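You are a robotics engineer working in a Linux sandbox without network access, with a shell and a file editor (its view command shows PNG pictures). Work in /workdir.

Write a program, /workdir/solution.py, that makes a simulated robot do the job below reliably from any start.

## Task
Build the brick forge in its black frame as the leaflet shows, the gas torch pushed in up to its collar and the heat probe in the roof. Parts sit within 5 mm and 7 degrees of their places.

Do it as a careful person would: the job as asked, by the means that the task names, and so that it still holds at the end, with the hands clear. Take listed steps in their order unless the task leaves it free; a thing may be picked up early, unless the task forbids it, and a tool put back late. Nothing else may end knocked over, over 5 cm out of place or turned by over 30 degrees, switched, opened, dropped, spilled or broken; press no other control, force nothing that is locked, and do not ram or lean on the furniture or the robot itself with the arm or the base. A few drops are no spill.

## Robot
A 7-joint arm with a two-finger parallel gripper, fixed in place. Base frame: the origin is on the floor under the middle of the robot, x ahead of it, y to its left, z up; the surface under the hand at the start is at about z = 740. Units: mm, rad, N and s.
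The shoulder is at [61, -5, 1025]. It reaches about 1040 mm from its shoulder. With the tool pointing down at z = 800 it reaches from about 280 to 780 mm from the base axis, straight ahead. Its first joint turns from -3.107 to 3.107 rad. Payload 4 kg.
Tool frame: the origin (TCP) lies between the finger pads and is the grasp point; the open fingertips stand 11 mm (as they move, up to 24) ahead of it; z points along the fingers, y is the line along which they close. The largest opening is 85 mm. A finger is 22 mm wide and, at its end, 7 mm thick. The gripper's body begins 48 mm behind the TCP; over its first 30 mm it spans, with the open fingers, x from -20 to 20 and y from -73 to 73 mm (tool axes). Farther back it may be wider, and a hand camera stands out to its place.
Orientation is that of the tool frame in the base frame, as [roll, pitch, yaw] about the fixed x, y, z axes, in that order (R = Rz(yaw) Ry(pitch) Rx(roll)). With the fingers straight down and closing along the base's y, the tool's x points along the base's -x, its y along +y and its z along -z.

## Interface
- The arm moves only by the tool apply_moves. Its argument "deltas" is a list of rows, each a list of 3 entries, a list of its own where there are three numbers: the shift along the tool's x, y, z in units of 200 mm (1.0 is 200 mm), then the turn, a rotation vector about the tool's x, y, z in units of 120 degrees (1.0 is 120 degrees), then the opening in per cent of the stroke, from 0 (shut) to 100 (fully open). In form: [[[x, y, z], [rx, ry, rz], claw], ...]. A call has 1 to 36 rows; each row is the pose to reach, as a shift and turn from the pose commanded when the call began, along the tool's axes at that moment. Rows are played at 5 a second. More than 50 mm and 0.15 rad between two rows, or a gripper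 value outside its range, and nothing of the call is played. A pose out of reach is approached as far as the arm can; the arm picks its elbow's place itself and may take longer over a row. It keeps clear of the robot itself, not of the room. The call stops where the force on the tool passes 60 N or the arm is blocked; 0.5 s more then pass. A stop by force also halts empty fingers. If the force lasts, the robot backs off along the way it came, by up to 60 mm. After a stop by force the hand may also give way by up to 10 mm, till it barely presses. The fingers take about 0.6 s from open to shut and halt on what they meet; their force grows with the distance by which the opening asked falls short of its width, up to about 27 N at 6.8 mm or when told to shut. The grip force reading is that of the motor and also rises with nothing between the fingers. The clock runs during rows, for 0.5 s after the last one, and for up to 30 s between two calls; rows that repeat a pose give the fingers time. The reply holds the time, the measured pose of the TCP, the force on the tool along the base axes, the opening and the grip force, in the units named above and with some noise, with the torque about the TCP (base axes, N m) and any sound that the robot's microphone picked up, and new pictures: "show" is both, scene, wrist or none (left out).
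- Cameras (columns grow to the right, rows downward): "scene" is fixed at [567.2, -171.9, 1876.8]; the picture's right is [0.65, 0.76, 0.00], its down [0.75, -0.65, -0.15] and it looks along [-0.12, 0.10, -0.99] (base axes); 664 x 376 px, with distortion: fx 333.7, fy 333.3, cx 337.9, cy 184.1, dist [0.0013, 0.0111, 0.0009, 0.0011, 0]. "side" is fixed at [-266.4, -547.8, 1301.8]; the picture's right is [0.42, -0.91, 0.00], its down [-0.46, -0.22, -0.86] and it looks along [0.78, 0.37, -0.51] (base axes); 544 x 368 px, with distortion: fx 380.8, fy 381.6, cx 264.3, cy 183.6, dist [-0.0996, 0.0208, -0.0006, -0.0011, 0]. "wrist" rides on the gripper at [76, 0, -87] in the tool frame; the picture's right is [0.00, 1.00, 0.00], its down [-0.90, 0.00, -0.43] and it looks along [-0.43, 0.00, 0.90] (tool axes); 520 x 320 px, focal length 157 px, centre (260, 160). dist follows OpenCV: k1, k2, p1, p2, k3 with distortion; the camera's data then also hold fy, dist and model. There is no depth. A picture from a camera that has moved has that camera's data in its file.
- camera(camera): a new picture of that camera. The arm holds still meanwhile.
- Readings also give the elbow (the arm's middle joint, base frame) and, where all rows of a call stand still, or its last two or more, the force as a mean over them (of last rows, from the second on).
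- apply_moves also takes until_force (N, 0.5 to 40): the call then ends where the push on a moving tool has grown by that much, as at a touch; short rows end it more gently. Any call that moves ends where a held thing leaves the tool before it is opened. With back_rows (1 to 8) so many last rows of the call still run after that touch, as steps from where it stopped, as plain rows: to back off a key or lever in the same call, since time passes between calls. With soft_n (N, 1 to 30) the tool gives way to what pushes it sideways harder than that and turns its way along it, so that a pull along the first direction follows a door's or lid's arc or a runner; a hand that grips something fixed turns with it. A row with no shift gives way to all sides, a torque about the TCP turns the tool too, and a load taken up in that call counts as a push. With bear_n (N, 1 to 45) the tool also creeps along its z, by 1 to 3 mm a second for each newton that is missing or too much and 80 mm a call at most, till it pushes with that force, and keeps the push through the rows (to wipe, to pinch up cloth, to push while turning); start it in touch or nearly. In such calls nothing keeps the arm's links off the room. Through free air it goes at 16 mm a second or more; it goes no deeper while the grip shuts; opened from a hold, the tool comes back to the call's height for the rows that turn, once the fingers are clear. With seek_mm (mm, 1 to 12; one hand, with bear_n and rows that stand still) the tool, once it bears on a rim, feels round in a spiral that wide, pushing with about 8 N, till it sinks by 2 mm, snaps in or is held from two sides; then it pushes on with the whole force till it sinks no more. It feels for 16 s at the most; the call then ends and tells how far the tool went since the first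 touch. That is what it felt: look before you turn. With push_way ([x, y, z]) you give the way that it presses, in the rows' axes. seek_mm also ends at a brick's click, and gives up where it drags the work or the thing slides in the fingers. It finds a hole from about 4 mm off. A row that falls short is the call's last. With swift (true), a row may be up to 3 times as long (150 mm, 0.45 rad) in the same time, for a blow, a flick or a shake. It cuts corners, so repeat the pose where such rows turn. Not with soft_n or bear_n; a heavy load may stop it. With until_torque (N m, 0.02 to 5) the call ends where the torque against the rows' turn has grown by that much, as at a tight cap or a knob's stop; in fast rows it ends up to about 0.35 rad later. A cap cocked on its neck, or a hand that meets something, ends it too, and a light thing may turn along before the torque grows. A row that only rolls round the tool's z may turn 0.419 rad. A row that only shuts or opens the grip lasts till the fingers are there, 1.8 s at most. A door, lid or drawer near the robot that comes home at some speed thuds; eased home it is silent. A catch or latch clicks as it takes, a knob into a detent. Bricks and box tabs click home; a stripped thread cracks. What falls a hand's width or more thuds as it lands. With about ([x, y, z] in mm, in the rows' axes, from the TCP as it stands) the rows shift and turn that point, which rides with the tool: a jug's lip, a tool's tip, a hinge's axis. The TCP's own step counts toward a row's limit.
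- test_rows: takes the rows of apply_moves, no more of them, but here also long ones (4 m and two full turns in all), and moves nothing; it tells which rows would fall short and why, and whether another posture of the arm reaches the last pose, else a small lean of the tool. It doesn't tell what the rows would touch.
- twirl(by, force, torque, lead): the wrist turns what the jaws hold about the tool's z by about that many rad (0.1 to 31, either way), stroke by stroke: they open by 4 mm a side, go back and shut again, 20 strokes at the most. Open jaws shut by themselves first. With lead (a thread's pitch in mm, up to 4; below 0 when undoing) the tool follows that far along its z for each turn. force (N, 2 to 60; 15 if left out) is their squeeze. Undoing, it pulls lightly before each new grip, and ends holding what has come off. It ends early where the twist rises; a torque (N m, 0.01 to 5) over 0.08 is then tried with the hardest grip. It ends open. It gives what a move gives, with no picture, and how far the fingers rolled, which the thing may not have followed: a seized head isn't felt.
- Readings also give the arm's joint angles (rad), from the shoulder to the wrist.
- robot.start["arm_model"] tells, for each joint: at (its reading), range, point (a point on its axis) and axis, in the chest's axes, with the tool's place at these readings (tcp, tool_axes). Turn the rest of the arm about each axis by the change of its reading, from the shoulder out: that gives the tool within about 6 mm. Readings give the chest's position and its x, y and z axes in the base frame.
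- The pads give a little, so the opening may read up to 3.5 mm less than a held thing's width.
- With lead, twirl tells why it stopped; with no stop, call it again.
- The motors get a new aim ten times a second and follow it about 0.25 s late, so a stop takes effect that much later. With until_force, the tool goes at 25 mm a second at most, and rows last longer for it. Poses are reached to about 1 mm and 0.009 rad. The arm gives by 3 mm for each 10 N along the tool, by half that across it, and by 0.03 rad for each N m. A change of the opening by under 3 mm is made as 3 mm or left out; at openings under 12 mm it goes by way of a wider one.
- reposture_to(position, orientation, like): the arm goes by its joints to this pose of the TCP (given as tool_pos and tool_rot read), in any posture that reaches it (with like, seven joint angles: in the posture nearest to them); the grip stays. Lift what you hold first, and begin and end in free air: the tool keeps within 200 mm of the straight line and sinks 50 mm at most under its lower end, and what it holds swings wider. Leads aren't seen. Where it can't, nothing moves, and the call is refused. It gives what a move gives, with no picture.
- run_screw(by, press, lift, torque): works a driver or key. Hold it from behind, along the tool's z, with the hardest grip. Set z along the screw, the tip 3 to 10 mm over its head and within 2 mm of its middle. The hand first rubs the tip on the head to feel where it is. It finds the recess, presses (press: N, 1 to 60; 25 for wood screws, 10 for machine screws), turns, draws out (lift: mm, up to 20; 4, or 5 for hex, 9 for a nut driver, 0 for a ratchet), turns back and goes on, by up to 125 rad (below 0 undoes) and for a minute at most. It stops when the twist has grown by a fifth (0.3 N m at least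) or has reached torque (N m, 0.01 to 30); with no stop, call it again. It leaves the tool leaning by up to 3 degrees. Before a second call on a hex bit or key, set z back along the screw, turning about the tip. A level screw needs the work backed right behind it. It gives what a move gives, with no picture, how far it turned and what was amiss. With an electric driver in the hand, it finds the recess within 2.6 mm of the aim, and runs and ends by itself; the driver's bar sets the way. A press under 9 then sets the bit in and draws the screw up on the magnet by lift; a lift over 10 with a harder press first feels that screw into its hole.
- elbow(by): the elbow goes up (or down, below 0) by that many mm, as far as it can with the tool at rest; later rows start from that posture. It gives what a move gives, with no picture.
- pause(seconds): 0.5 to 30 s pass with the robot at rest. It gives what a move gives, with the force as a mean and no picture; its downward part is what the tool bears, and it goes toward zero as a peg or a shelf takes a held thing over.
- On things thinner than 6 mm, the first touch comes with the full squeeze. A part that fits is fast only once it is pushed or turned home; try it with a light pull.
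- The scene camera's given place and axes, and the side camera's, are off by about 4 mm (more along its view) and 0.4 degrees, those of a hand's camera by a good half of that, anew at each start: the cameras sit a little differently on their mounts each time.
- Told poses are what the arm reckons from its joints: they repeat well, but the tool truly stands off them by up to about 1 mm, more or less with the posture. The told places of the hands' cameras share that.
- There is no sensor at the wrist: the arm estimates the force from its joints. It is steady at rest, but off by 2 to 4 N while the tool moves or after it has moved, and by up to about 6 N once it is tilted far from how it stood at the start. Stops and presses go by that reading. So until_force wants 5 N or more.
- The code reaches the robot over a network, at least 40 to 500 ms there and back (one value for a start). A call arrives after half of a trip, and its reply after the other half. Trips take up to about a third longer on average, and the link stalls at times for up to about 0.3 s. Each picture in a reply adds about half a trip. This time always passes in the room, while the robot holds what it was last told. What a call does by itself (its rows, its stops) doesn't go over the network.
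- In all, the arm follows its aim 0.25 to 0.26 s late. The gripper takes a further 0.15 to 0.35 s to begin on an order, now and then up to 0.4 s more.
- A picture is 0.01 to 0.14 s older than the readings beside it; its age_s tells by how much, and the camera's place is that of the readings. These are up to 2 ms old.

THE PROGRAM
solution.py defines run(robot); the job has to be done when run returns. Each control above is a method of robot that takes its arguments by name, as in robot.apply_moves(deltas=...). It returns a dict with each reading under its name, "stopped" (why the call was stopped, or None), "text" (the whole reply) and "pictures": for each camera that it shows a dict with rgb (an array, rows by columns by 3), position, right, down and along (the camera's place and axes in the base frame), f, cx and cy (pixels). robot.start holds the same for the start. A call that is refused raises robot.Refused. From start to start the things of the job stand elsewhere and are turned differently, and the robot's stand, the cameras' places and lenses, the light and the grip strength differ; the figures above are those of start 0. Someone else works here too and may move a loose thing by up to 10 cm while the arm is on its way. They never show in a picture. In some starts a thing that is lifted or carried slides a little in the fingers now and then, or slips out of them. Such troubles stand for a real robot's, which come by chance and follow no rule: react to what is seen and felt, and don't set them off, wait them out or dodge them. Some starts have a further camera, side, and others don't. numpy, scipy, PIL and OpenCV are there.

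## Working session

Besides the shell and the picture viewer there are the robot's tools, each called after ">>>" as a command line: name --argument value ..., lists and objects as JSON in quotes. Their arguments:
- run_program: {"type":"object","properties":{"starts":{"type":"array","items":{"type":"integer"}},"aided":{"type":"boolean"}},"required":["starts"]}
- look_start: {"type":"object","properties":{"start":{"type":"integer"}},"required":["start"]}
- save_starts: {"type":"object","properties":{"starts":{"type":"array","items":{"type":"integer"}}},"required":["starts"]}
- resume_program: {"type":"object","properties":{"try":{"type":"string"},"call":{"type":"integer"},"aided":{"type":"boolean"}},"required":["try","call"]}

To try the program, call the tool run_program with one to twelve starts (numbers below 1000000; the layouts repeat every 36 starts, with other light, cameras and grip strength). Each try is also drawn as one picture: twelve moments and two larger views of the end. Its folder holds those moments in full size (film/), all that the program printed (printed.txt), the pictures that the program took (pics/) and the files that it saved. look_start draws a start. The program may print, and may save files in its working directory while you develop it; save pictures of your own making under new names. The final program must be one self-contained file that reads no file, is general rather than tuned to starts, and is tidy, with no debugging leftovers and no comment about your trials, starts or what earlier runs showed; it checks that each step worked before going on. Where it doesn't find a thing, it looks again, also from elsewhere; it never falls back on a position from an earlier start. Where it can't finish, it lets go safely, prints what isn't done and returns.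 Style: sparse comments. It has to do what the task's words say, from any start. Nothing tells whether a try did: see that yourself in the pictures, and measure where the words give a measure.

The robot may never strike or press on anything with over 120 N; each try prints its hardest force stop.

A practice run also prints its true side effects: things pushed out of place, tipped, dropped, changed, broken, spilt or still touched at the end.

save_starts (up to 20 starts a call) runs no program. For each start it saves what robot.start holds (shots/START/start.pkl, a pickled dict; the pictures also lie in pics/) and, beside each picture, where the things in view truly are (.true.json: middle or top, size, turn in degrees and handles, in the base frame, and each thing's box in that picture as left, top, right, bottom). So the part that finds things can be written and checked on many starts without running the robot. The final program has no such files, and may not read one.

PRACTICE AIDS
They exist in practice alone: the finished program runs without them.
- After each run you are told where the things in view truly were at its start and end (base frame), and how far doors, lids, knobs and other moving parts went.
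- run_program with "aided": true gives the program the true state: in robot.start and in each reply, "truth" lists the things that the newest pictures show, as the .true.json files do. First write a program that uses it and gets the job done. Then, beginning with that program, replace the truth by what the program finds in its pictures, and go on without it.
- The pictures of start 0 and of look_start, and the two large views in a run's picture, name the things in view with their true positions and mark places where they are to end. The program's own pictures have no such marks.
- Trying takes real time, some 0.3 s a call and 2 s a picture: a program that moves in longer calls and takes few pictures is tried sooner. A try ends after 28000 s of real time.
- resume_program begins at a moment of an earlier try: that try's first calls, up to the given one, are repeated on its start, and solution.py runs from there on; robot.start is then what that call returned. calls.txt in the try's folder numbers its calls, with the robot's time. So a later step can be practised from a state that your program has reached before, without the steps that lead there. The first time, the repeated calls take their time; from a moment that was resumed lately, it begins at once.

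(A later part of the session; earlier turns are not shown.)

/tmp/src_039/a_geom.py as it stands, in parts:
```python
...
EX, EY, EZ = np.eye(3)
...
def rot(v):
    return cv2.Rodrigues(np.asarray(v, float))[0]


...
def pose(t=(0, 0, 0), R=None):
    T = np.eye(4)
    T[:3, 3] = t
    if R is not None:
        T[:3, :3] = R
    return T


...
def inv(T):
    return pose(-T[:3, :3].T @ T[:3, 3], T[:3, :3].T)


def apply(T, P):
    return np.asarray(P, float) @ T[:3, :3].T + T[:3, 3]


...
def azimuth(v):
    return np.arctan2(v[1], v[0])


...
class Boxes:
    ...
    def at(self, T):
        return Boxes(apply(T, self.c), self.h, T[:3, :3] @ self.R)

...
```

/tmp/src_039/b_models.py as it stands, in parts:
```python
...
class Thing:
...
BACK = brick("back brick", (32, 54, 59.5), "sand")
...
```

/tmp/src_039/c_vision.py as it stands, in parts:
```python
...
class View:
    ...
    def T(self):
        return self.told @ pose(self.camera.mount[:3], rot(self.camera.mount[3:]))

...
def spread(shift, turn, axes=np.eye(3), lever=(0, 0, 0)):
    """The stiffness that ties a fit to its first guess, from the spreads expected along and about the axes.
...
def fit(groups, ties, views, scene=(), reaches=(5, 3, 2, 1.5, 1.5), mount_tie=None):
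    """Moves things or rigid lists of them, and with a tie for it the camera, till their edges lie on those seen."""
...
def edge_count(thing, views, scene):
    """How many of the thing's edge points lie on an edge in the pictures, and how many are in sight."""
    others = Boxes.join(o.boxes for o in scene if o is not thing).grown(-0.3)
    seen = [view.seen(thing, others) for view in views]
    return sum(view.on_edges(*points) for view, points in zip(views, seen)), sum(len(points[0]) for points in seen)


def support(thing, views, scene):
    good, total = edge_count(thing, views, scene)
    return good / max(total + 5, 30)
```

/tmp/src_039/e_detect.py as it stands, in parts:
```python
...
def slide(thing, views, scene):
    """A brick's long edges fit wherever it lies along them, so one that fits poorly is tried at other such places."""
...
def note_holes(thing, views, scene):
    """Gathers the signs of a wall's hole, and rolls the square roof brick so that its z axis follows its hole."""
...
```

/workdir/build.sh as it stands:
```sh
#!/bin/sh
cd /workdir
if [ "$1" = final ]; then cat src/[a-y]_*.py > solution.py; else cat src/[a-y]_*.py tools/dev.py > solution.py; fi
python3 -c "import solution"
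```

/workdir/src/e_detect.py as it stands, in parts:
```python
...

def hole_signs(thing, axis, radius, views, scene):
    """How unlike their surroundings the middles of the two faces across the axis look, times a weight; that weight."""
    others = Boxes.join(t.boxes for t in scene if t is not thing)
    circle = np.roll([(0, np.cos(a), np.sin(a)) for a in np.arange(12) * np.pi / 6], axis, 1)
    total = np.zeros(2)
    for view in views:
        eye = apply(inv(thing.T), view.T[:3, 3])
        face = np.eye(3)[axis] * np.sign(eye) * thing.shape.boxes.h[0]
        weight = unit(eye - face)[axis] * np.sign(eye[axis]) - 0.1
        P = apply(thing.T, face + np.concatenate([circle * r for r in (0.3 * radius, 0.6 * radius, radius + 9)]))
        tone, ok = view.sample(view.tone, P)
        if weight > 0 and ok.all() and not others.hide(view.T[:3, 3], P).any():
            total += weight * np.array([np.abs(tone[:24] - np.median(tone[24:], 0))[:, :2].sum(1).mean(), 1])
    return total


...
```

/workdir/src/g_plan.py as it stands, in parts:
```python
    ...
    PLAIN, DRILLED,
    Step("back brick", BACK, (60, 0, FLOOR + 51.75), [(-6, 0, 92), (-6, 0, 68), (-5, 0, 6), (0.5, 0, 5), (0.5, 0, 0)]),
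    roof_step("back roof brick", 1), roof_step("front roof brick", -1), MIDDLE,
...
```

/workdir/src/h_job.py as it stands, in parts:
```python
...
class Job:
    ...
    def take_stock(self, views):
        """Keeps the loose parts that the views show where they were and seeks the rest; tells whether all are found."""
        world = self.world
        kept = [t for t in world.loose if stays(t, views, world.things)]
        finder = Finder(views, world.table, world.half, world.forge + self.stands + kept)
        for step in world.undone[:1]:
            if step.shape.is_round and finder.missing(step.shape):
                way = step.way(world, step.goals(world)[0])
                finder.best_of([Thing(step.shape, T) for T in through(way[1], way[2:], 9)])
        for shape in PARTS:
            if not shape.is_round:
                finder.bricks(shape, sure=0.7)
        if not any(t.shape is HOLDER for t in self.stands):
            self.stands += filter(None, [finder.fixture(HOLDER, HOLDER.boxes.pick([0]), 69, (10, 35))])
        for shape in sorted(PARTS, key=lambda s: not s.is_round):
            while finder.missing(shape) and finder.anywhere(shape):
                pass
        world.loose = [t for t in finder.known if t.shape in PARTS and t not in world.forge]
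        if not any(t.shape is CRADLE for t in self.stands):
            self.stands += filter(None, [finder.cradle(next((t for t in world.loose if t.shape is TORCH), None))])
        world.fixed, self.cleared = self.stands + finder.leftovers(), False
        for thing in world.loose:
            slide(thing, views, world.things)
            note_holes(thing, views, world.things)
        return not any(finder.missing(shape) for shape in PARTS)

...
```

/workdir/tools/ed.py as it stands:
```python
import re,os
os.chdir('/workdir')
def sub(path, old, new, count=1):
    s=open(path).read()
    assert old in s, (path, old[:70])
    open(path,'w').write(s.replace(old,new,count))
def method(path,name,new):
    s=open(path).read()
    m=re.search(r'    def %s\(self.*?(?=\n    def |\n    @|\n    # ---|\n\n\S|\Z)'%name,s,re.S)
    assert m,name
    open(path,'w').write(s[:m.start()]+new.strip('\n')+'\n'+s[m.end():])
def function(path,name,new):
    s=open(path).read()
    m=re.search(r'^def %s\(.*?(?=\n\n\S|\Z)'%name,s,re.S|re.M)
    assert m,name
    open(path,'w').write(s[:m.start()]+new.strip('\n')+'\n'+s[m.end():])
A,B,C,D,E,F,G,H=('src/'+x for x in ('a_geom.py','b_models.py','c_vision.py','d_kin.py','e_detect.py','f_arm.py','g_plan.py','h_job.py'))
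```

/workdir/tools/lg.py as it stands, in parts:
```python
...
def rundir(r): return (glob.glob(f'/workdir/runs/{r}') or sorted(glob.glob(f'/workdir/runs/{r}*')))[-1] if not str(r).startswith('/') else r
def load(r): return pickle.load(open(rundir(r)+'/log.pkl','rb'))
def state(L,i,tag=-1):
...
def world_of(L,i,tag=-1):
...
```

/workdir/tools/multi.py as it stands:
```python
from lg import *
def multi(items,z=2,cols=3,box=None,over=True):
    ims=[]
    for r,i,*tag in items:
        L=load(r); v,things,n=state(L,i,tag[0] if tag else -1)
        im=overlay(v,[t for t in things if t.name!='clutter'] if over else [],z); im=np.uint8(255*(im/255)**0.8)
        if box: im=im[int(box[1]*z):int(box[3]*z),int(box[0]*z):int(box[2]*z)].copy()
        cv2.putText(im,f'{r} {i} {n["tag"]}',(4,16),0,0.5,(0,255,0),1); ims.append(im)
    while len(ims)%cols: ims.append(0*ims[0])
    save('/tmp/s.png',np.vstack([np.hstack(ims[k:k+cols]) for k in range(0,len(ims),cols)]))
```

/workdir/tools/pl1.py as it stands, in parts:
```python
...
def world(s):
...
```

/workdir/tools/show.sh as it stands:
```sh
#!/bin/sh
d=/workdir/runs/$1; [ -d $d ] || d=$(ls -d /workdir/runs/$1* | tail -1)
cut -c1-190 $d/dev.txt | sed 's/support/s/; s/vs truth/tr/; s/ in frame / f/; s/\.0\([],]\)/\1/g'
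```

```bash
cd /workdir/tools; cat > /tmp/t3.py <<'E'
from lg import *
import os,re
for d in sorted(glob.glob('/workdir/runs/03[4-9]_start*')+glob.glob('/workdir/runs/04*_start*')):
    if not os.path.exists(d+'/log.pkl'): continue
    dev=open(d+'/dev.txt').read()
    if 'back brick has slipped' not in dev and not d.endswith(('178','187','199','202','152','113')): continue
    L=pickle.load(open(d+'/log.pkl','rb'))
    groups=[];cur=[]
    for i,p in enumerate(L):
        if any(n['tag']=='stock' for n in p['notes']): cur.append(i)
        elif cur: groups.append(cur); cur=[]
    for g in groups:
        g=g[-13:]
        w,v,held,n=world_of(L,g[-1],'stock')
        t=next((t for t in w.loose if t.shape is BACK),None)
        if t is None: continue
        V=[View(L[i],v.camera,L[i]['tool'],L[i]['opening']) for i in g]
        tr=[x for i in g for x in (L[i]['truth'] or []) if x['name']=='back brick']
        others=[o for o in w.things if o is not t]
        out=[]
        for a in (0,np.pi/2):
            tw=Thing(BACK,t.T@pose(R=rot(EX*a)))
            fit([tw],[spread(3.0,0.02)],V,others,(4,3,2,1.5))
            out.append((np.abs(tw.T[2,:3]).argmax(),support(tw,V,others),edge_count(tw,V,others),tw.at[2].round(1)))
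        print(os.path.basename(d),g[0],len(g),'true tilt',tr[-1]['tilt'] if tr else None,'up',out[0][0],f'{out[0][1]:.2f} rolled {out[1][1]:.2f}',out[0][3],out[1][3],'<<<' if out[1][1]>out[0][1]-0.05 else '')
E
python3 - < /tmp/t3.py
```

```text
034_start65 0 8 true tilt 0 up 2 0.92 rolled 0.54 769.6 771.7 
034_start65 27 8 true tilt 53 up 1 0.96 rolled 0.82 778.4 778.5 
034_start65 42 8 true tilt 40 up 2 0.93 rolled 0.57 772.1 772.7 
034_start65 52 8 true tilt 42 up 2 0.93 rolled 0.55 771.8 772.5 
035_start87 0 8 true tilt 0 up 2 0.91 rolled 0.59 769.4 771.2 
035_start87 15 8 true tilt 0 up 2 0.93 rolled 0.70 769.5 771.2 
035_start87 47 8 true tilt 90 up 0 0.90 rolled 0.55 756.0 756.7 
035_start87 62 8 true tilt 0 up 2 0.96 rolled 0.65 770.2 772.7 
035_start87 72 8 true tilt 0 up 2 0.94 rolled 0.63 770.1 772.5 
035_start96 0 8 true tilt 0 up 2 0.91 rolled 0.59 769.7 772.4 
035_start96 14 8 true tilt 0 up 2 0.91 rolled 0.64 770.4 773.1 
035_start96 36 8 true tilt 0 up 2 0.94 rolled 0.66 770.3 772.2 
035_start96 53 8 true tilt 90 up 1 0.94 rolled 0.80 767.2 765.5 
035_start96 69 8 true tilt 0 up 2 0.92 rolled 0.77 769.8 771.0 
035_start96 78 8 true tilt 0 up 2 0.95 rolled 0.82 769.8 770.8 
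036_start113 0 8 true tilt 0 up 2 0.93 rolled 0.74 769.9 772.2 
036_start94 0 8 true tilt 0 up 2 0.94 rolled 0.76 769.9 770.5 
036_start94 35 8 true tilt 0 up 2 0.95 rolled 0.69 770.2 771.3 
036_start94 44 8 true tilt 0 up 2 0.95 rolled 0.69 769.9 771.3 
036_start94 54 13 true tilt 40 up 2 0.88 rolled 0.55 772.4 771.9 
037_start131 0 8 true tilt 0 up 2 0.94 rolled 0.81 770.1 770.2 
037_start131 9 8 true tilt 0 up 2 0.93 rolled 0.82 769.9 770.6 
037_start131 18 8 true tilt 0 up 2 0.93 rolled 0.81 770.0 771.3 
037_start131 55 8 true tilt 0 up 2 0.95 rolled 0.79 769.9 772.1 
037_start131 66 8 true tilt 0 up 2 0.93 rolled 0.73 770.3 772.0 
037_start152 0 8 true tilt 0 up 2 0.87 rolled 0.80 770.0 771.8 
038_start169 0 8 true tilt 0 up 2 0.94 rolled 0.74 769.7 771.6 
038_start169 28 8 true tilt 0 up 2 0.93 rolled 0.71 770.2 772.2 
039_start178 0 8 true tilt 0 up 2 0.90 rolled 0.55 769.6 768.4 
039_start178 16 8 true tilt 0 up 2 0.92 rolled 0.67 769.6 771.7 
039_start187 0 8 true tilt 0 up 2 0.91 rolled 0.88 770.0 770.7 <<<
039_start187 10 8 true tilt 0 up 2 0.87 rolled 0.63 770.0 772.3 
039_start199 0 8 true tilt 0 up 2 0.93 rolled 0.69 769.7 770.6 
039_start199 29 5 true tilt 0 up 2 0.92 rolled 0.80 769.6 771.2 
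042_start201 0 8 true tilt 0 up 2 0.94 rolled 0.80 769.7 770.8 
042_start201 29 8 true tilt 90 up 2 0.88 rolled 0.95 766.6 767.0 <<<
042_start201 55 8 true tilt 90 up 1 0.93 rolled 0.79 766.8 765.0 
042_start202 0 8 true tilt 0 up 2 0.91 rolled 0.73 770.0 770.7 
```

```bash
cd /workdir/tools; cat > /tmp/e1.py <<'E'
from ed import *
sub(E,'''def hole_signs(''','''def roll(thing, views, scene):
    """The back brick is nearly square, so it is also tried on its other side."""
    if thing.shape is BACK:
        others = [t for t in scene if t is not thing]
        twins = [Thing(BACK, thing.T @ pose(R=rot(EX * angle))) for angle in (0, np.pi / 2)]
        for twin in twins:
            fit([twin], [spread(3.0, 0.02)], views, others, (4, 3, 2, 1.5))
        if support(twins[1], views, others) > support(twins[0], views, others) + 0.02:
            thing.T = twins[1].T


def hole_signs(''')
sub(H,'''            slide(thing, views, world.things)
            note_holes(thing, views, world.things)
        return not any''','''            for refine in (slide, roll, note_holes):
                refine(thing, views, world.things)
        return not any''')
E
python3 - < /tmp/e1.py; cd ..; ./build.sh; cat tools/lib.py
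```

```text
import sys,glob; sys.path.insert(0,'/workdir/tools')
from common import *
for _f in sorted(glob.glob('/workdir/src/[a-y]_*.py')): exec(compile(open(_f).read(),_f,'exec'))
```

>>> run_program --starts '[201,212,213,214,215,216,217,218,219,220,221,222]' --aided true

```text
start 201: the program ran to its end; ended at 813 s after 424 calls; force stops 0; side effects: none; picture: runs/043_start201/film.png
truly, at the start (base frame, mm): hearth slab middle [690.0, 294.0, 751.0], turned 179.0 degrees; plain wall brick middle [536.0, 337.0, 778.0], turned -58.0 degrees; drilled wall brick middle [676.0, 555.0, 778.0], turned -10.0 degrees; back brick middle [416.0, 295.0, 770.0], turned 83.0 degrees; roof brick middle [474.0, 451.0, 756.0], turned 3.0 degrees; door brick middle [640.0, 78.0, 781.0], turned -5.0 degrees; roof brick middle [367.0, -235.0, 756.0], turned 82.0 degrees; door brick middle [395.0, -13.0, 781.0], turned 129.0 degrees; drilled roof brick middle [679.0, -51.0, 766.0], turned 103.0 degrees; gas torch middle [528.0, -246.0, 759.0], turned -154.0 degrees; heat probe middle [671.0, -241.0, 750.0], turned -34.0 degrees
truly, at the end (base frame, mm): hearth slab middle [526.0, 160.0, 765.0], turned -90.0 degrees; plain wall brick middle [526.0, 205.0, 798.0], turned -90.0 degrees; drilled wall brick middle [525.0, 115.0, 798.0], turned 90.0 degrees; back brick middle [585.0, 161.0, 806.0], turned -90.0 degrees; roof brick middle [578.0, 160.0, 852.0], turned -90.0 degrees; door brick middle [429.0, 120.0, 795.0], turned -90.0 degrees; roof brick middle [472.0, 160.0, 852.0], turned 90.0 degrees; door brick middle [428.0, 201.0, 795.0], turned -90.0 degrees; drilled roof brick middle [525.0, 160.0, 862.0], turned 90.0 degrees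; gas torch middle [525.0, 39.0, 798.0], turned -90.0 degrees; heat probe middle [525.0, 160.0, 868.0], turned 171.0 degrees; leaflet middle [847.0, 212.0, 873.0], turned -92.0 degrees
back roof brick: the roof brick has slipped out of the fingers
front roof brick: the roof brick has slipped out of the fingers
the forge is built

start 212: the program ran to its end; ended at 599 s after 322 calls; force stops 0; side effects: none; picture: runs/043_start212/film.png
truly, at the start (base frame, mm): hearth slab middle [610.0, 307.0, 751.0], turned 65.0 degrees; plain wall brick middle [435.0, 255.0, 778.0], turned 100.0 degrees; drilled wall brick middle [599.0, 492.0, 778.0], turned 127.0 degrees; back brick middle [337.0, 177.0, 770.0], turned -26.0 degrees; roof brick middle [410.0, 516.0, 756.0], turned 56.0 degrees; door brick middle [664.0, 144.0, 781.0], turned -122.0 degrees; roof brick middle [700.0, -73.0, 756.0], turned -12.0 degrees; door brick middle [661.0, 52.0, 781.0], turned 163.0 degrees; drilled roof brick middle [614.0, -203.0, 766.0], turned -57.0 degrees; gas torch middle [332.0, -156.0, 759.0], turned -115.0 degrees; heat probe middle [422.0, -206.0, 750.0], turned 156.0 degrees
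truly, at the end (base frame, mm): hearth slab middle [525.0, 160.0, 765.0], turned 90.0 degrees; plain wall brick middle [525.0, 206.0, 798.0], turned -90.0 degrees; drilled wall brick middle [526.0, 115.0, 798.0], turned 90.0 degrees; back brick middle [586.0, 160.0, 806.0], turned 90.0 degrees; roof brick middle [473.0, 160.0, 852.0], turned -90.0 degrees; door brick middle [428.0, 201.0, 795.0], turned 90.0 degrees; roof brick middle [578.0, 161.0, 852.0], turned 90.0 degrees; door brick middle [428.0, 120.0, 795.0], turned 90.0 degrees; drilled roof brick middle [526.0, 161.0, 862.0], turned -90.0 degrees; gas torch middle [525.0, 39.0, 798.0], turned -91.0 degrees; heat probe middle [526.0, 161.0, 868.0], turned -158.0 degrees; leaflet middle [848.0, 197.0, 873.0], turned -87.0 degrees
the forge is built

start 213: the program ran to its end; ended at 683 s after 358 calls; force stops 0; side effects: none; picture: runs/043_start213/film.png
truly, at the start (base frame, mm): hearth slab middle [618.0, -85.0, 751.0], turned 178.0 degrees; plain wall brick middle [654.0, -236.0, 778.0], turned -61.0 degrees; drilled wall brick middle [751.0, 81.0, 778.0], turned 27.0 degrees; back brick middle [418.0, -23.0, 770.0], turned -56.0 degrees; roof brick middle [567.0, 84.0, 756.0], turned 99.0 degrees; door brick middle [105.0, -344.0, 781.0], turned -75.0 degrees; roof brick middle [246.0, -258.0, 756.0], turned 93.0 degrees; door brick middle [343.0, -56.0, 781.0], turned 114.0 degrees; drilled roof brick middle [343.0, -516.0, 766.0], turned 114.0 degrees; gas torch middle [436.0, -372.0, 759.0], turned -40.0 degrees; heat probe middle [451.0, -88.0, 750.0], turned 41.0 degrees
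truly, at the end (base frame, mm): hearth slab middle [450.0, -223.0, 765.0], turned -135.0 degrees; plain wall brick middle [482.0, -191.0, 798.0], turned 45.0 degrees; drilled wall brick middle [418.0, -254.0, 798.0], turned 44.0 degrees; back brick middle [492.0, -266.0, 806.0], turned -135.0 degrees; roof brick middle [412.0, -185.0, 852.0], turned -135.0 degrees; door brick middle [352.0, -183.0, 795.0], turned -135.0 degrees; roof brick middle [486.0, -260.0, 852.0], turned 45.0 degrees; door brick middle [410.0, -126.0, 795.0], turned -135.0 degrees; drilled roof brick middle [450.0, -222.0, 862.0], turned 45.0 degrees; gas torch middle [363.0, -308.0, 798.0], turned -135.0 degrees; heat probe middle [450.0, -223.0, 868.0], turned 23.0 degrees; leaflet middle [647.0, -497.0, 873.0], turned -135.0 degrees
the forge is built

start 214: the program ran to its end; ended at 1091 s after 534 calls; force stops 0; side effects: none; picture: runs/043_start214/film.png
truly, at the start (base frame, mm): hearth slab middle [512.0, 413.0, 751.0], turned -97.0 degrees; plain wall brick middle [427.0, 595.0, 778.0], turned 86.0 degrees; drilled wall brick middle [618.0, 653.0, 778.0], turned -112.0 degrees; back brick middle [591.0, 509.0, 770.0], turned 159.0 degrees; roof brick middle [298.0, 483.0, 756.0], turned 104.0 degrees; door brick middle [362.0, 173.0, 781.0], turned 78.0 degrees; roof brick middle [545.0, -145.0, 756.0], turned -5.0 degrees; door brick middle [654.0, 1.0, 781.0], turned 35.0 degrees; drilled roof brick middle [631.0, 242.0, 766.0], turned -129.0 degrees; gas torch middle [495.0, -11.0, 763.0], turned -134.0 degrees; heat probe middle [288.0, 171.0, 750.0], turned 1.0 degrees
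truly, at the end (base frame, mm): hearth slab middle [476.0, 260.0, 765.0], turned -90.0 degrees; plain wall brick middle [475.0, 306.0, 798.0], turned -90.0 degrees; drilled wall brick middle [475.0, 215.0, 798.0], turned 90.0 degrees; back brick middle [536.0, 259.0, 806.0], turned -90.0 degrees; roof brick middle [528.0, 261.0, 852.0], turned -90.0 degrees; door brick middle [378.0, 220.0, 795.0], turned -90.0 degrees; roof brick middle [424.0, 260.0, 852.0], turned 89.0 degrees; door brick middle [378.0, 301.0, 795.0], turned 90.0 degrees; drilled roof brick middle [475.0, 262.0, 862.0], turned 90.0 degrees; gas torch middle [475.0, 139.0, 798.0], turned -90.0 degrees; heat probe middle [475.0, 262.0, 868.0], turned -125.0 degrees; leaflet middle [809.0, 240.0, 873.0], turned -90.0 degrees
drilled roof brick: the drilled roof brick has slipped out of the fingers
left door: the door brick has slipped out of the fingers
right door: the door brick is not where it was
right door: the door brick has slipped out of the fingers
the forge is built

start 215: the program ran to its end; ended at 982 s after 452 calls; force stops 0; side effects: none; picture: runs/043_start215/film.png
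truly, at the start (base frame, mm): hearth slab middle [454.0, 384.0, 751.0], turned 7.0 degrees; plain wall brick middle [593.0, 470.0, 778.0], turned -110.0 degrees; drilled wall brick middle [598.0, 618.0, 778.0], turned -2.0 degrees; back brick middle [655.0, 340.0, 770.0], turned 163.0 degrees; roof brick middle [556.0, 347.0, 756.0], turned 99.0 degrees; door brick middle [814.0, -61.0, 781.0], turned 103.0 degrees; roof brick middle [472.0, -195.0, 756.0], turned -156.0 degrees; door brick middle [817.0, -1.0, 781.0], turned 97.0 degrees; drilled roof brick middle [489.0, 34.0, 766.0], turned 73.0 degrees; gas torch middle [663.0, -168.0, 759.0], turned 30.0 degrees; heat probe middle [734.0, -38.0, 750.0], turned -83.0 degrees
truly, at the end (base frame, mm): hearth slab middle [626.0, 210.0, 765.0], turned 90.0 degrees; plain wall brick middle [625.0, 256.0, 798.0], turned -90.0 degrees; drilled wall brick middle [626.0, 164.0, 798.0], turned -90.0 degrees; back brick middle [686.0, 210.0, 806.0], turned -90.0 degrees; roof brick middle [678.0, 211.0, 852.0], turned 90.0 degrees; door brick middle [814.0, -61.0, 781.0], turned 103.0 degrees; roof brick middle [472.0, -195.0, 756.0], turned -156.0 degrees; door brick middle [817.0, -1.0, 781.0], turned 97.0 degrees; drilled roof brick middle [489.0, 34.0, 766.0], turned 73.0 degrees; gas torch middle [663.0, -168.0, 759.0], turned 30.0 degrees; heat probe middle [734.0, -38.0, 750.0], turned -83.0 degrees
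front roof brick: the front roof brick is not in sight
front roof brick: the front roof brick is not in sight
front roof brick: the front roof brick is not in sight
front roof brick: the front roof brick is not in sight
front roof brick: the front roof brick is not in sight
front roof brick: the front roof brick is not in sight
front roof brick: the front roof brick is not in sight
stopped: the front roof brick could not be placed
not done: front roof brick, drilled roof brick, gas torch, heat probe, left door, right door

start 216: the program ran to its end; ended at 694 s after 390 calls; force stops 0; side effects: none; picture: runs/043_start216/film.png
truly, at the start (base frame, mm): hearth slab middle [733.0, -150.0, 751.0], turned 93.0 degrees; plain wall brick middle [535.0, -14.0, 778.0], turned -84.0 degrees; drilled wall brick middle [739.0, 125.0, 778.0], turned 141.0 degrees; back brick middle [416.0, -110.0, 770.0], turned 17.0 degrees; roof brick middle [789.0, 25.0, 756.0], turned 55.0 degrees; door brick middle [248.0, -266.0, 781.0], turned 133.0 degrees; roof brick middle [198.0, -391.0, 756.0], turned -123.0 degrees; door brick middle [309.0, -223.0, 781.0], turned -25.0 degrees; drilled roof brick middle [426.0, -471.0, 766.0], turned -108.0 degrees; gas torch middle [389.0, -312.0, 759.0], turned 78.0 degrees; heat probe middle [662.0, -235.0, 750.0], turned 154.0 degrees
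truly, at the end (base frame, mm): hearth slab middle [556.0, -187.0, 765.0], turned 45.0 degrees; plain wall brick middle [587.0, -156.0, 798.0], turned 45.0 degrees; drilled wall brick middle [524.0, -220.0, 798.0], turned -135.0 degrees; back brick middle [598.0, -231.0, 806.0], turned 45.0 degrees; roof brick middle [593.0, -225.0, 852.0], turned 45.0 degrees; door brick middle [458.0, -148.0, 795.0], turned 45.0 degrees; roof brick middle [518.0, -151.0, 852.0], turned 45.0 degrees; door brick middle [516.0, -90.0, 795.0], turned -135.0 degrees; drilled roof brick middle [556.0, -187.0, 862.0], turned -135.0 degrees; gas torch middle [470.0, -274.0, 798.0], turned -135.0 degrees; heat probe middle [556.0, -188.0, 868.0], turned -167.0 degrees; leaflet middle [748.0, -473.0, 873.0], turned -136.0 degrees
hearth slab: the fingers did not close on the hearth slab
the forge is built

start 217: the program ran to its end; ended at 617 s after 352 calls; force stops 0; side effects: none; picture: runs/043_start217/film.png
truly, at the start (base frame, mm): hearth slab middle [392.0, 302.0, 751.0], turned -84.0 degrees; plain wall brick middle [676.0, 150.0, 778.0], turned 172.0 degrees; drilled wall brick middle [642.0, 517.0, 778.0], turned 58.0 degrees; back brick middle [365.0, -68.0, 770.0], turned -166.0 degrees; roof brick middle [440.0, 482.0, 756.0], turned 52.0 degrees; door brick middle [338.0, 194.0, 781.0], turned -91.0 degrees; roof brick middle [555.0, -249.0, 756.0], turned 90.0 degrees; door brick middle [452.0, 28.0, 781.0], turned -126.0 degrees; drilled roof brick middle [622.0, -100.0, 766.0], turned -27.0 degrees; gas torch middle [495.0, -165.0, 776.0], turned -90.0 degrees; heat probe middle [689.0, -219.0, 750.0], turned 19.0 degrees
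truly, at the end (base frame, mm): hearth slab middle [526.0, 160.0, 765.0], turned 90.0 degrees; plain wall brick middle [525.0, 205.0, 798.0], turned -90.0 degrees; drilled wall brick middle [526.0, 116.0, 798.0], turned -90.0 degrees; back brick middle [586.0, 160.0, 806.0], turned -90.0 degrees; roof brick middle [578.0, 160.0, 852.0], turned -90.0 degrees; door brick middle [428.0, 201.0, 795.0], turned 90.0 degrees; roof brick middle [473.0, 161.0, 852.0], turned -90.0 degrees; door brick middle [429.0, 121.0, 795.0], turned 90.0 degrees; drilled roof brick middle [526.0, 160.0, 862.0], turned -90.0 degrees; gas torch middle [526.0, 39.0, 798.0], turned -90.0 degrees; heat probe middle [526.0, 160.0, 868.0], turned 87.0 degrees; leaflet middle [829.0, 107.0, 873.0], turned -90.0 degrees
the forge is built

start 218: the program ran to its end; ended at 1033 s after 540 calls; force stops 0; side effects: none; picture: runs/043_start218/film.png
truly, at the start (base frame, mm): hearth slab middle [377.0, 134.0, 751.0], turned -3.0 degrees; plain wall brick middle [445.0, 354.0, 778.0], turned -178.0 degrees; drilled wall brick middle [559.0, 372.0, 778.0], turned 72.0 degrees; back brick middle [485.0, 229.0, 770.0], turned -119.0 degrees; roof brick middle [614.0, 512.0, 756.0], turned 87.0 degrees; door brick middle [643.0, 220.0, 781.0], turned -115.0 degrees; roof brick middle [440.0, -263.0, 756.0], turned -45.0 degrees; door brick middle [660.0, -172.0, 781.0], turned -142.0 degrees; drilled roof brick middle [687.0, -304.0, 766.0], turned 175.0 degrees; gas torch middle [545.0, -215.0, 776.0], turned -90.0 degrees; heat probe middle [721.0, 12.0, 750.0], turned -170.0 degrees
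truly, at the end (base frame, mm): hearth slab middle [576.0, 111.0, 765.0], turned 90.0 degrees; plain wall brick middle [576.0, 155.0, 798.0], turned -89.0 degrees; drilled wall brick middle [575.0, 66.0, 798.0], turned 90.0 degrees; back brick middle [636.0, 111.0, 806.0], turned 90.0 degrees; roof brick middle [628.0, 109.0, 852.0], turned -90.0 degrees; door brick middle [479.0, 151.0, 795.0], turned -90.0 degrees; roof brick middle [523.0, 110.0, 852.0], turned 90.0 degrees; door brick middle [478.0, 71.0, 795.0], turned -90.0 degrees; drilled roof brick middle [575.0, 110.0, 862.0], turned -90.0 degrees; gas torch middle [575.0, -11.0, 798.0], turned -90.0 degrees; heat probe middle [575.0, 111.0, 868.0], turned 172.0 degrees; leaflet middle [887.0, 59.0, 873.0], turned -89.0 degrees
back roof brick: the roof brick has slipped out of the fingers
gas torch: the gas torch has slipped out of the fingers
left door: the door brick has slipped out of the fingers
left door: the door brick has slipped out of the fingers
the forge is built

start 219: the program ran to its end; ended at 806 s after 448 calls; force stops 0; side effects: none; picture: runs/043_start219/film.png
truly, at the start (base frame, mm): hearth slab middle [554.0, 402.0, 751.0], turned -69.0 degrees; plain wall brick middle [731.0, 499.0, 778.0], turned 26.0 degrees; drilled wall brick middle [608.0, 556.0, 778.0], turned 2.0 degrees; back brick middle [701.0, 350.0, 770.0], turned 132.0 degrees; roof brick middle [468.0, 568.0, 756.0], turned -135.0 degrees; door brick middle [382.0, -68.0, 781.0], turned 143.0 degrees; roof brick middle [486.0, -205.0, 756.0], turned 124.0 degrees; door brick middle [538.0, 140.0, 781.0], turned -92.0 degrees; drilled roof brick middle [616.0, -3.0, 766.0],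 turned -25.0 degrees; gas torch middle [753.0, 130.0, 759.0], turned 82.0 degrees; heat probe middle [682.0, 175.0, 750.0], turned 31.0 degrees
truly, at the end (base frame, mm): hearth slab middle [576.0, 261.0, 765.0], turned -90.0 degrees; plain wall brick middle [576.0, 306.0, 798.0], turned -90.0 degrees; drilled wall brick middle [576.0, 215.0, 798.0], turned 90.0 degrees; back brick middle [636.0, 261.0, 806.0], turned -90.0 degrees; roof brick middle [628.0, 261.0, 852.0], turned 90.0 degrees; door brick middle [477.0, 302.0, 795.0], turned -90.0 degrees; roof brick middle [522.0, 260.0, 852.0], turned 90.0 degrees; door brick middle [479.0, 220.0, 795.0], turned -90.0 degrees; drilled roof brick middle [576.0, 261.0, 862.0], turned 90.0 degrees; gas torch middle [575.0, 139.0, 798.0], turned -90.0 degrees; heat probe middle [576.0, 262.0, 868.0], turned 134.0 degrees
back brick: the back brick has slipped out of the fingers
front roof brick: the fingers met something on their way to the roof brick
the forge is built

start 220: the program ran to its end; ended at 725 s after 370 calls; force stops 0; side effects: none; picture: runs/043_start220/film.png
truly, at the start (base frame, mm): hearth slab middle [681.0, 117.0, 751.0], turned -4.0 degrees; plain wall brick middle [447.0, 470.0, 778.0], turned 65.0 degrees; drilled wall brick middle [521.0, 257.0, 778.0], turned -122.0 degrees; back brick middle [333.0, 132.0, 770.0], turned -55.0 degrees; roof brick middle [358.0, 266.0, 756.0], turned -21.0 degrees; door brick middle [349.0, -168.0, 781.0], turned -48.0 degrees; roof brick middle [384.0, -355.0, 756.0], turned 75.0 degrees; door brick middle [354.0, 26.0, 781.0], turned 148.0 degrees; drilled roof brick middle [676.0, -177.0, 766.0], turned -108.0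 degrees; gas torch middle [477.0, -92.0, 761.0], turned 37.0 degrees; heat probe middle [487.0, 167.0, 750.0], turned -96.0 degrees
truly, at the end (base frame, mm): hearth slab middle [525.0, 60.0, 765.0], turned 90.0 degrees; plain wall brick middle [526.0, 106.0, 798.0], turned 90.0 degrees; drilled wall brick middle [526.0, 17.0, 798.0], turned -90.0 degrees; back brick middle [586.0, 61.0, 806.0], turned -90.0 degrees; roof brick middle [578.0, 61.0, 852.0], turned -90.0 degrees; door brick middle [429.0, 20.0, 795.0], turned 90.0 degrees; roof brick middle [472.0, 60.0, 852.0], turned 90.0 degrees; door brick middle [428.0, 102.0, 795.0], turned -90.0 degrees; drilled roof brick middle [525.0, 62.0, 862.0], turned 90.0 degrees; gas torch middle [525.0, -60.0, 798.0], turned -90.0 degrees; heat probe middle [525.0, 62.0, 868.0], turned 34.0 degrees; leaflet middle [847.0, 83.0, 873.0], turned -94.0 degrees
right door: the door brick has slipped out of the fingers
the forge is built

start 221: the program ran to its end; ended at 859 s after 450 calls; force stops 0; side effects: none; picture: runs/043_start221/film.png
truly, at the start (base frame, mm): hearth slab middle [304.0, 58.0, 751.0], turned 19.0 degrees; plain wall brick middle [515.0, 507.0, 778.0], turned 97.0 degrees; drilled wall brick middle [479.0, 322.0, 778.0], turned -75.0 degrees; back brick middle [603.0, 235.0, 770.0], turned -17.0 degrees; roof brick middle [341.0, 481.0, 756.0], turned 69.0 degrees; door brick middle [595.0, 169.0, 781.0], turned 25.0 degrees; roof brick middle [325.0, -304.0, 756.0], turned 18.0 degrees; door brick middle [290.0, -180.0, 781.0], turned 68.0 degrees; drilled roof brick middle [334.0, -72.0, 766.0], turned -4.0 degrees; gas torch middle [445.0, -215.0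, 776.0], turned -90.0 degrees; heat probe middle [580.0, -193.0, 750.0], turned 48.0 degrees; work gloves middle [785.0, -352.0, 753.0], turned -81.0 degrees
truly, at the end (base frame, mm): hearth slab middle [475.0, 111.0, 765.0], turned 90.0 degrees; plain wall brick middle [475.0, 155.0, 798.0], turned -90.0 degrees; drilled wall brick middle [475.0, 66.0, 798.0], turned 90.0 degrees; back brick middle [535.0, 111.0, 806.0], turned 90.0 degrees; roof brick middle [528.0, 111.0, 852.0], turned 90.0 degrees; door brick middle [379.0, 151.0, 795.0], turned -90.0 degrees; roof brick middle [422.0, 111.0, 852.0], turned -90.0 degrees; door brick middle [379.0, 71.0, 795.0], turned -90.0 degrees; drilled roof brick middle [475.0, 111.0, 862.0], turned 90.0 degrees; gas torch middle [475.0, -10.0, 798.0], turned -90.0 degrees; heat probe middle [475.0, 110.0, 868.0], turned -11.0 degrees; leaflet middle [777.0, 148.0, 873.0], turned -93.0 degrees
plain wall: the wall brick has slipped out of the fingers
the forge is built

start 222: the program ran to its end; ended at 690 s after 351 calls; force stops 0; side effects: none; picture: runs/043_start222/film.png
truly, at the start (base frame, mm): hearth slab middle [214.0, 725.0, 751.0], turned -65.0 degrees; plain wall brick middle [413.0, 575.0, 778.0], turned -13.0 degrees; drilled wall brick middle [304.0, 659.0, 778.0], turned -27.0 degrees; back brick middle [370.0, 189.0, 770.0], turned -37.0 degrees; roof brick middle [216.0, 505.0, 756.0], turned -85.0 degrees; door brick middle [268.0, 357.0, 781.0], turned 92.0 degrees; roof brick middle [667.0, -74.0, 756.0], turned -148.0 degrees; door brick middle [481.0, 59.0, 781.0], turned 1.0 degrees; drilled roof brick middle [605.0, 419.0, 766.0], turned 119.0 degrees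; gas torch middle [679.0, 92.0, 776.0], turned -45.0 degrees; heat probe middle [504.0, 164.0, 750.0], turned -71.0 degrees
truly, at the end (base frame, mm): hearth slab middle [471.0, 344.0, 765.0], turned -45.0 degrees; plain wall brick middle [438.0, 375.0, 798.0], turned -45.0 degrees; drilled wall brick middle [502.0, 311.0, 798.0], turned -45.0 degrees; back brick middle [513.0, 387.0, 806.0], turned -45.0 degrees; roof brick middle [508.0, 380.0, 852.0], turned 135.0 degrees; door brick middle [373.0, 303.0, 795.0], turned 135.0 degrees; roof brick middle [432.0, 306.0, 852.0], turned -45.0 degrees; door brick middle [430.0, 246.0, 795.0], turned 135.0 degrees; drilled roof brick middle [471.0, 344.0, 862.0], turned -45.0 degrees; gas torch middle [556.0, 257.0, 798.0], turned -45.0 degrees; heat probe middle [471.0, 343.0, 868.0], turned 8.0 degrees; leaflet middle [728.0, 543.0, 873.0], turned -47.0 degrees
the forge is built
```

```bash
cd /workdir/tools; ./show.sh 043_start215 | cut -c1-200 | head -14; cat > /tmp/t1.py <<'E'
from multi import *
L=load('043_start215')
w,v,held,n=world_of(L,7)
print(w.table[:3,3],azimuth(w.table[:3,0]),w.half, apply(inv(w.table),[472,-195,756]))
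for t in w.things: print(t.name,t.at.round())
multi([('043_start215',i) for i in (0,1,2,3,4,5)],z=1.2,cols=3)
E
python3 - < /tmp/t1.py
```

```text
  NOT STAYING roof brick [489,34,756] 0.53 0.77
  ANYWHERE heat probe ('[735,-37,750]', '[-0.13,0,0.99]', np.float64(0.92), 'tr [1.1,0.9,0.4] tilt 82')
  ANYWHERE gas torch ('[664,-167,759]', '[-0.03,0,1]', np.float64(0.87), 'tr [0.8,0.8,-0.3] tilt 2')
  ANYWHERE wall brick
  ANYWHERE drilled roof brick
  ANYWHERE roof brick ('[489,34,756]', '[0,-0,1]', np.float64(0.52), 'tr [0.1,-0,-10] tilt 0')
  ANYWHERE roof brick
  ANYWHERE back brick
STOCK False 7 ['leafl', 'probe', 'torch', 'clutt', 'clutt', 'clutt', 'clutt', 'clutt', 'clutt'] holes [0.03,0.82] crown
FRAME [625.8,210.6,740] -0.03 moved [0.2,-0.4,-0] mount [0,0,-2.4,-3.3,2.4,1.4]
  NOT STAYING roof brick [490,34,756] 0.45 0.70
  ANYWHERE wall brick
  ANYWHERE drilled roof brick
  ANYWHERE roof brick
[728.99987793 191.99987793 740.        ] 0.0 [344.99993896 593.99987793] [-256.99987793 -386.99987793   16.        ]
frame [626. 211. 740.]
leaflet [795. 265. 740.]
probe stand [706.  56. 740.]
torch stand [ 595. -110.  740.]
clutter [ 475. -192.  740.]
clutter [ 940. -243.  740.]
clutter [979. 114. 740.]
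wall brick [594. 471. 778.]
hearth slab [454. 385. 751.]
door brick [818.  -1. 781.]
door brick [815. -60. 781.]
heat probe [735. -37. 750.]
gas torch [ 664. -167.  759.]
roof brick [556. 348. 756.]
back brick [655. 341. 770.]
wall brick [599. 619. 778.]
drilled roof brick [490.  34. 766.]
```

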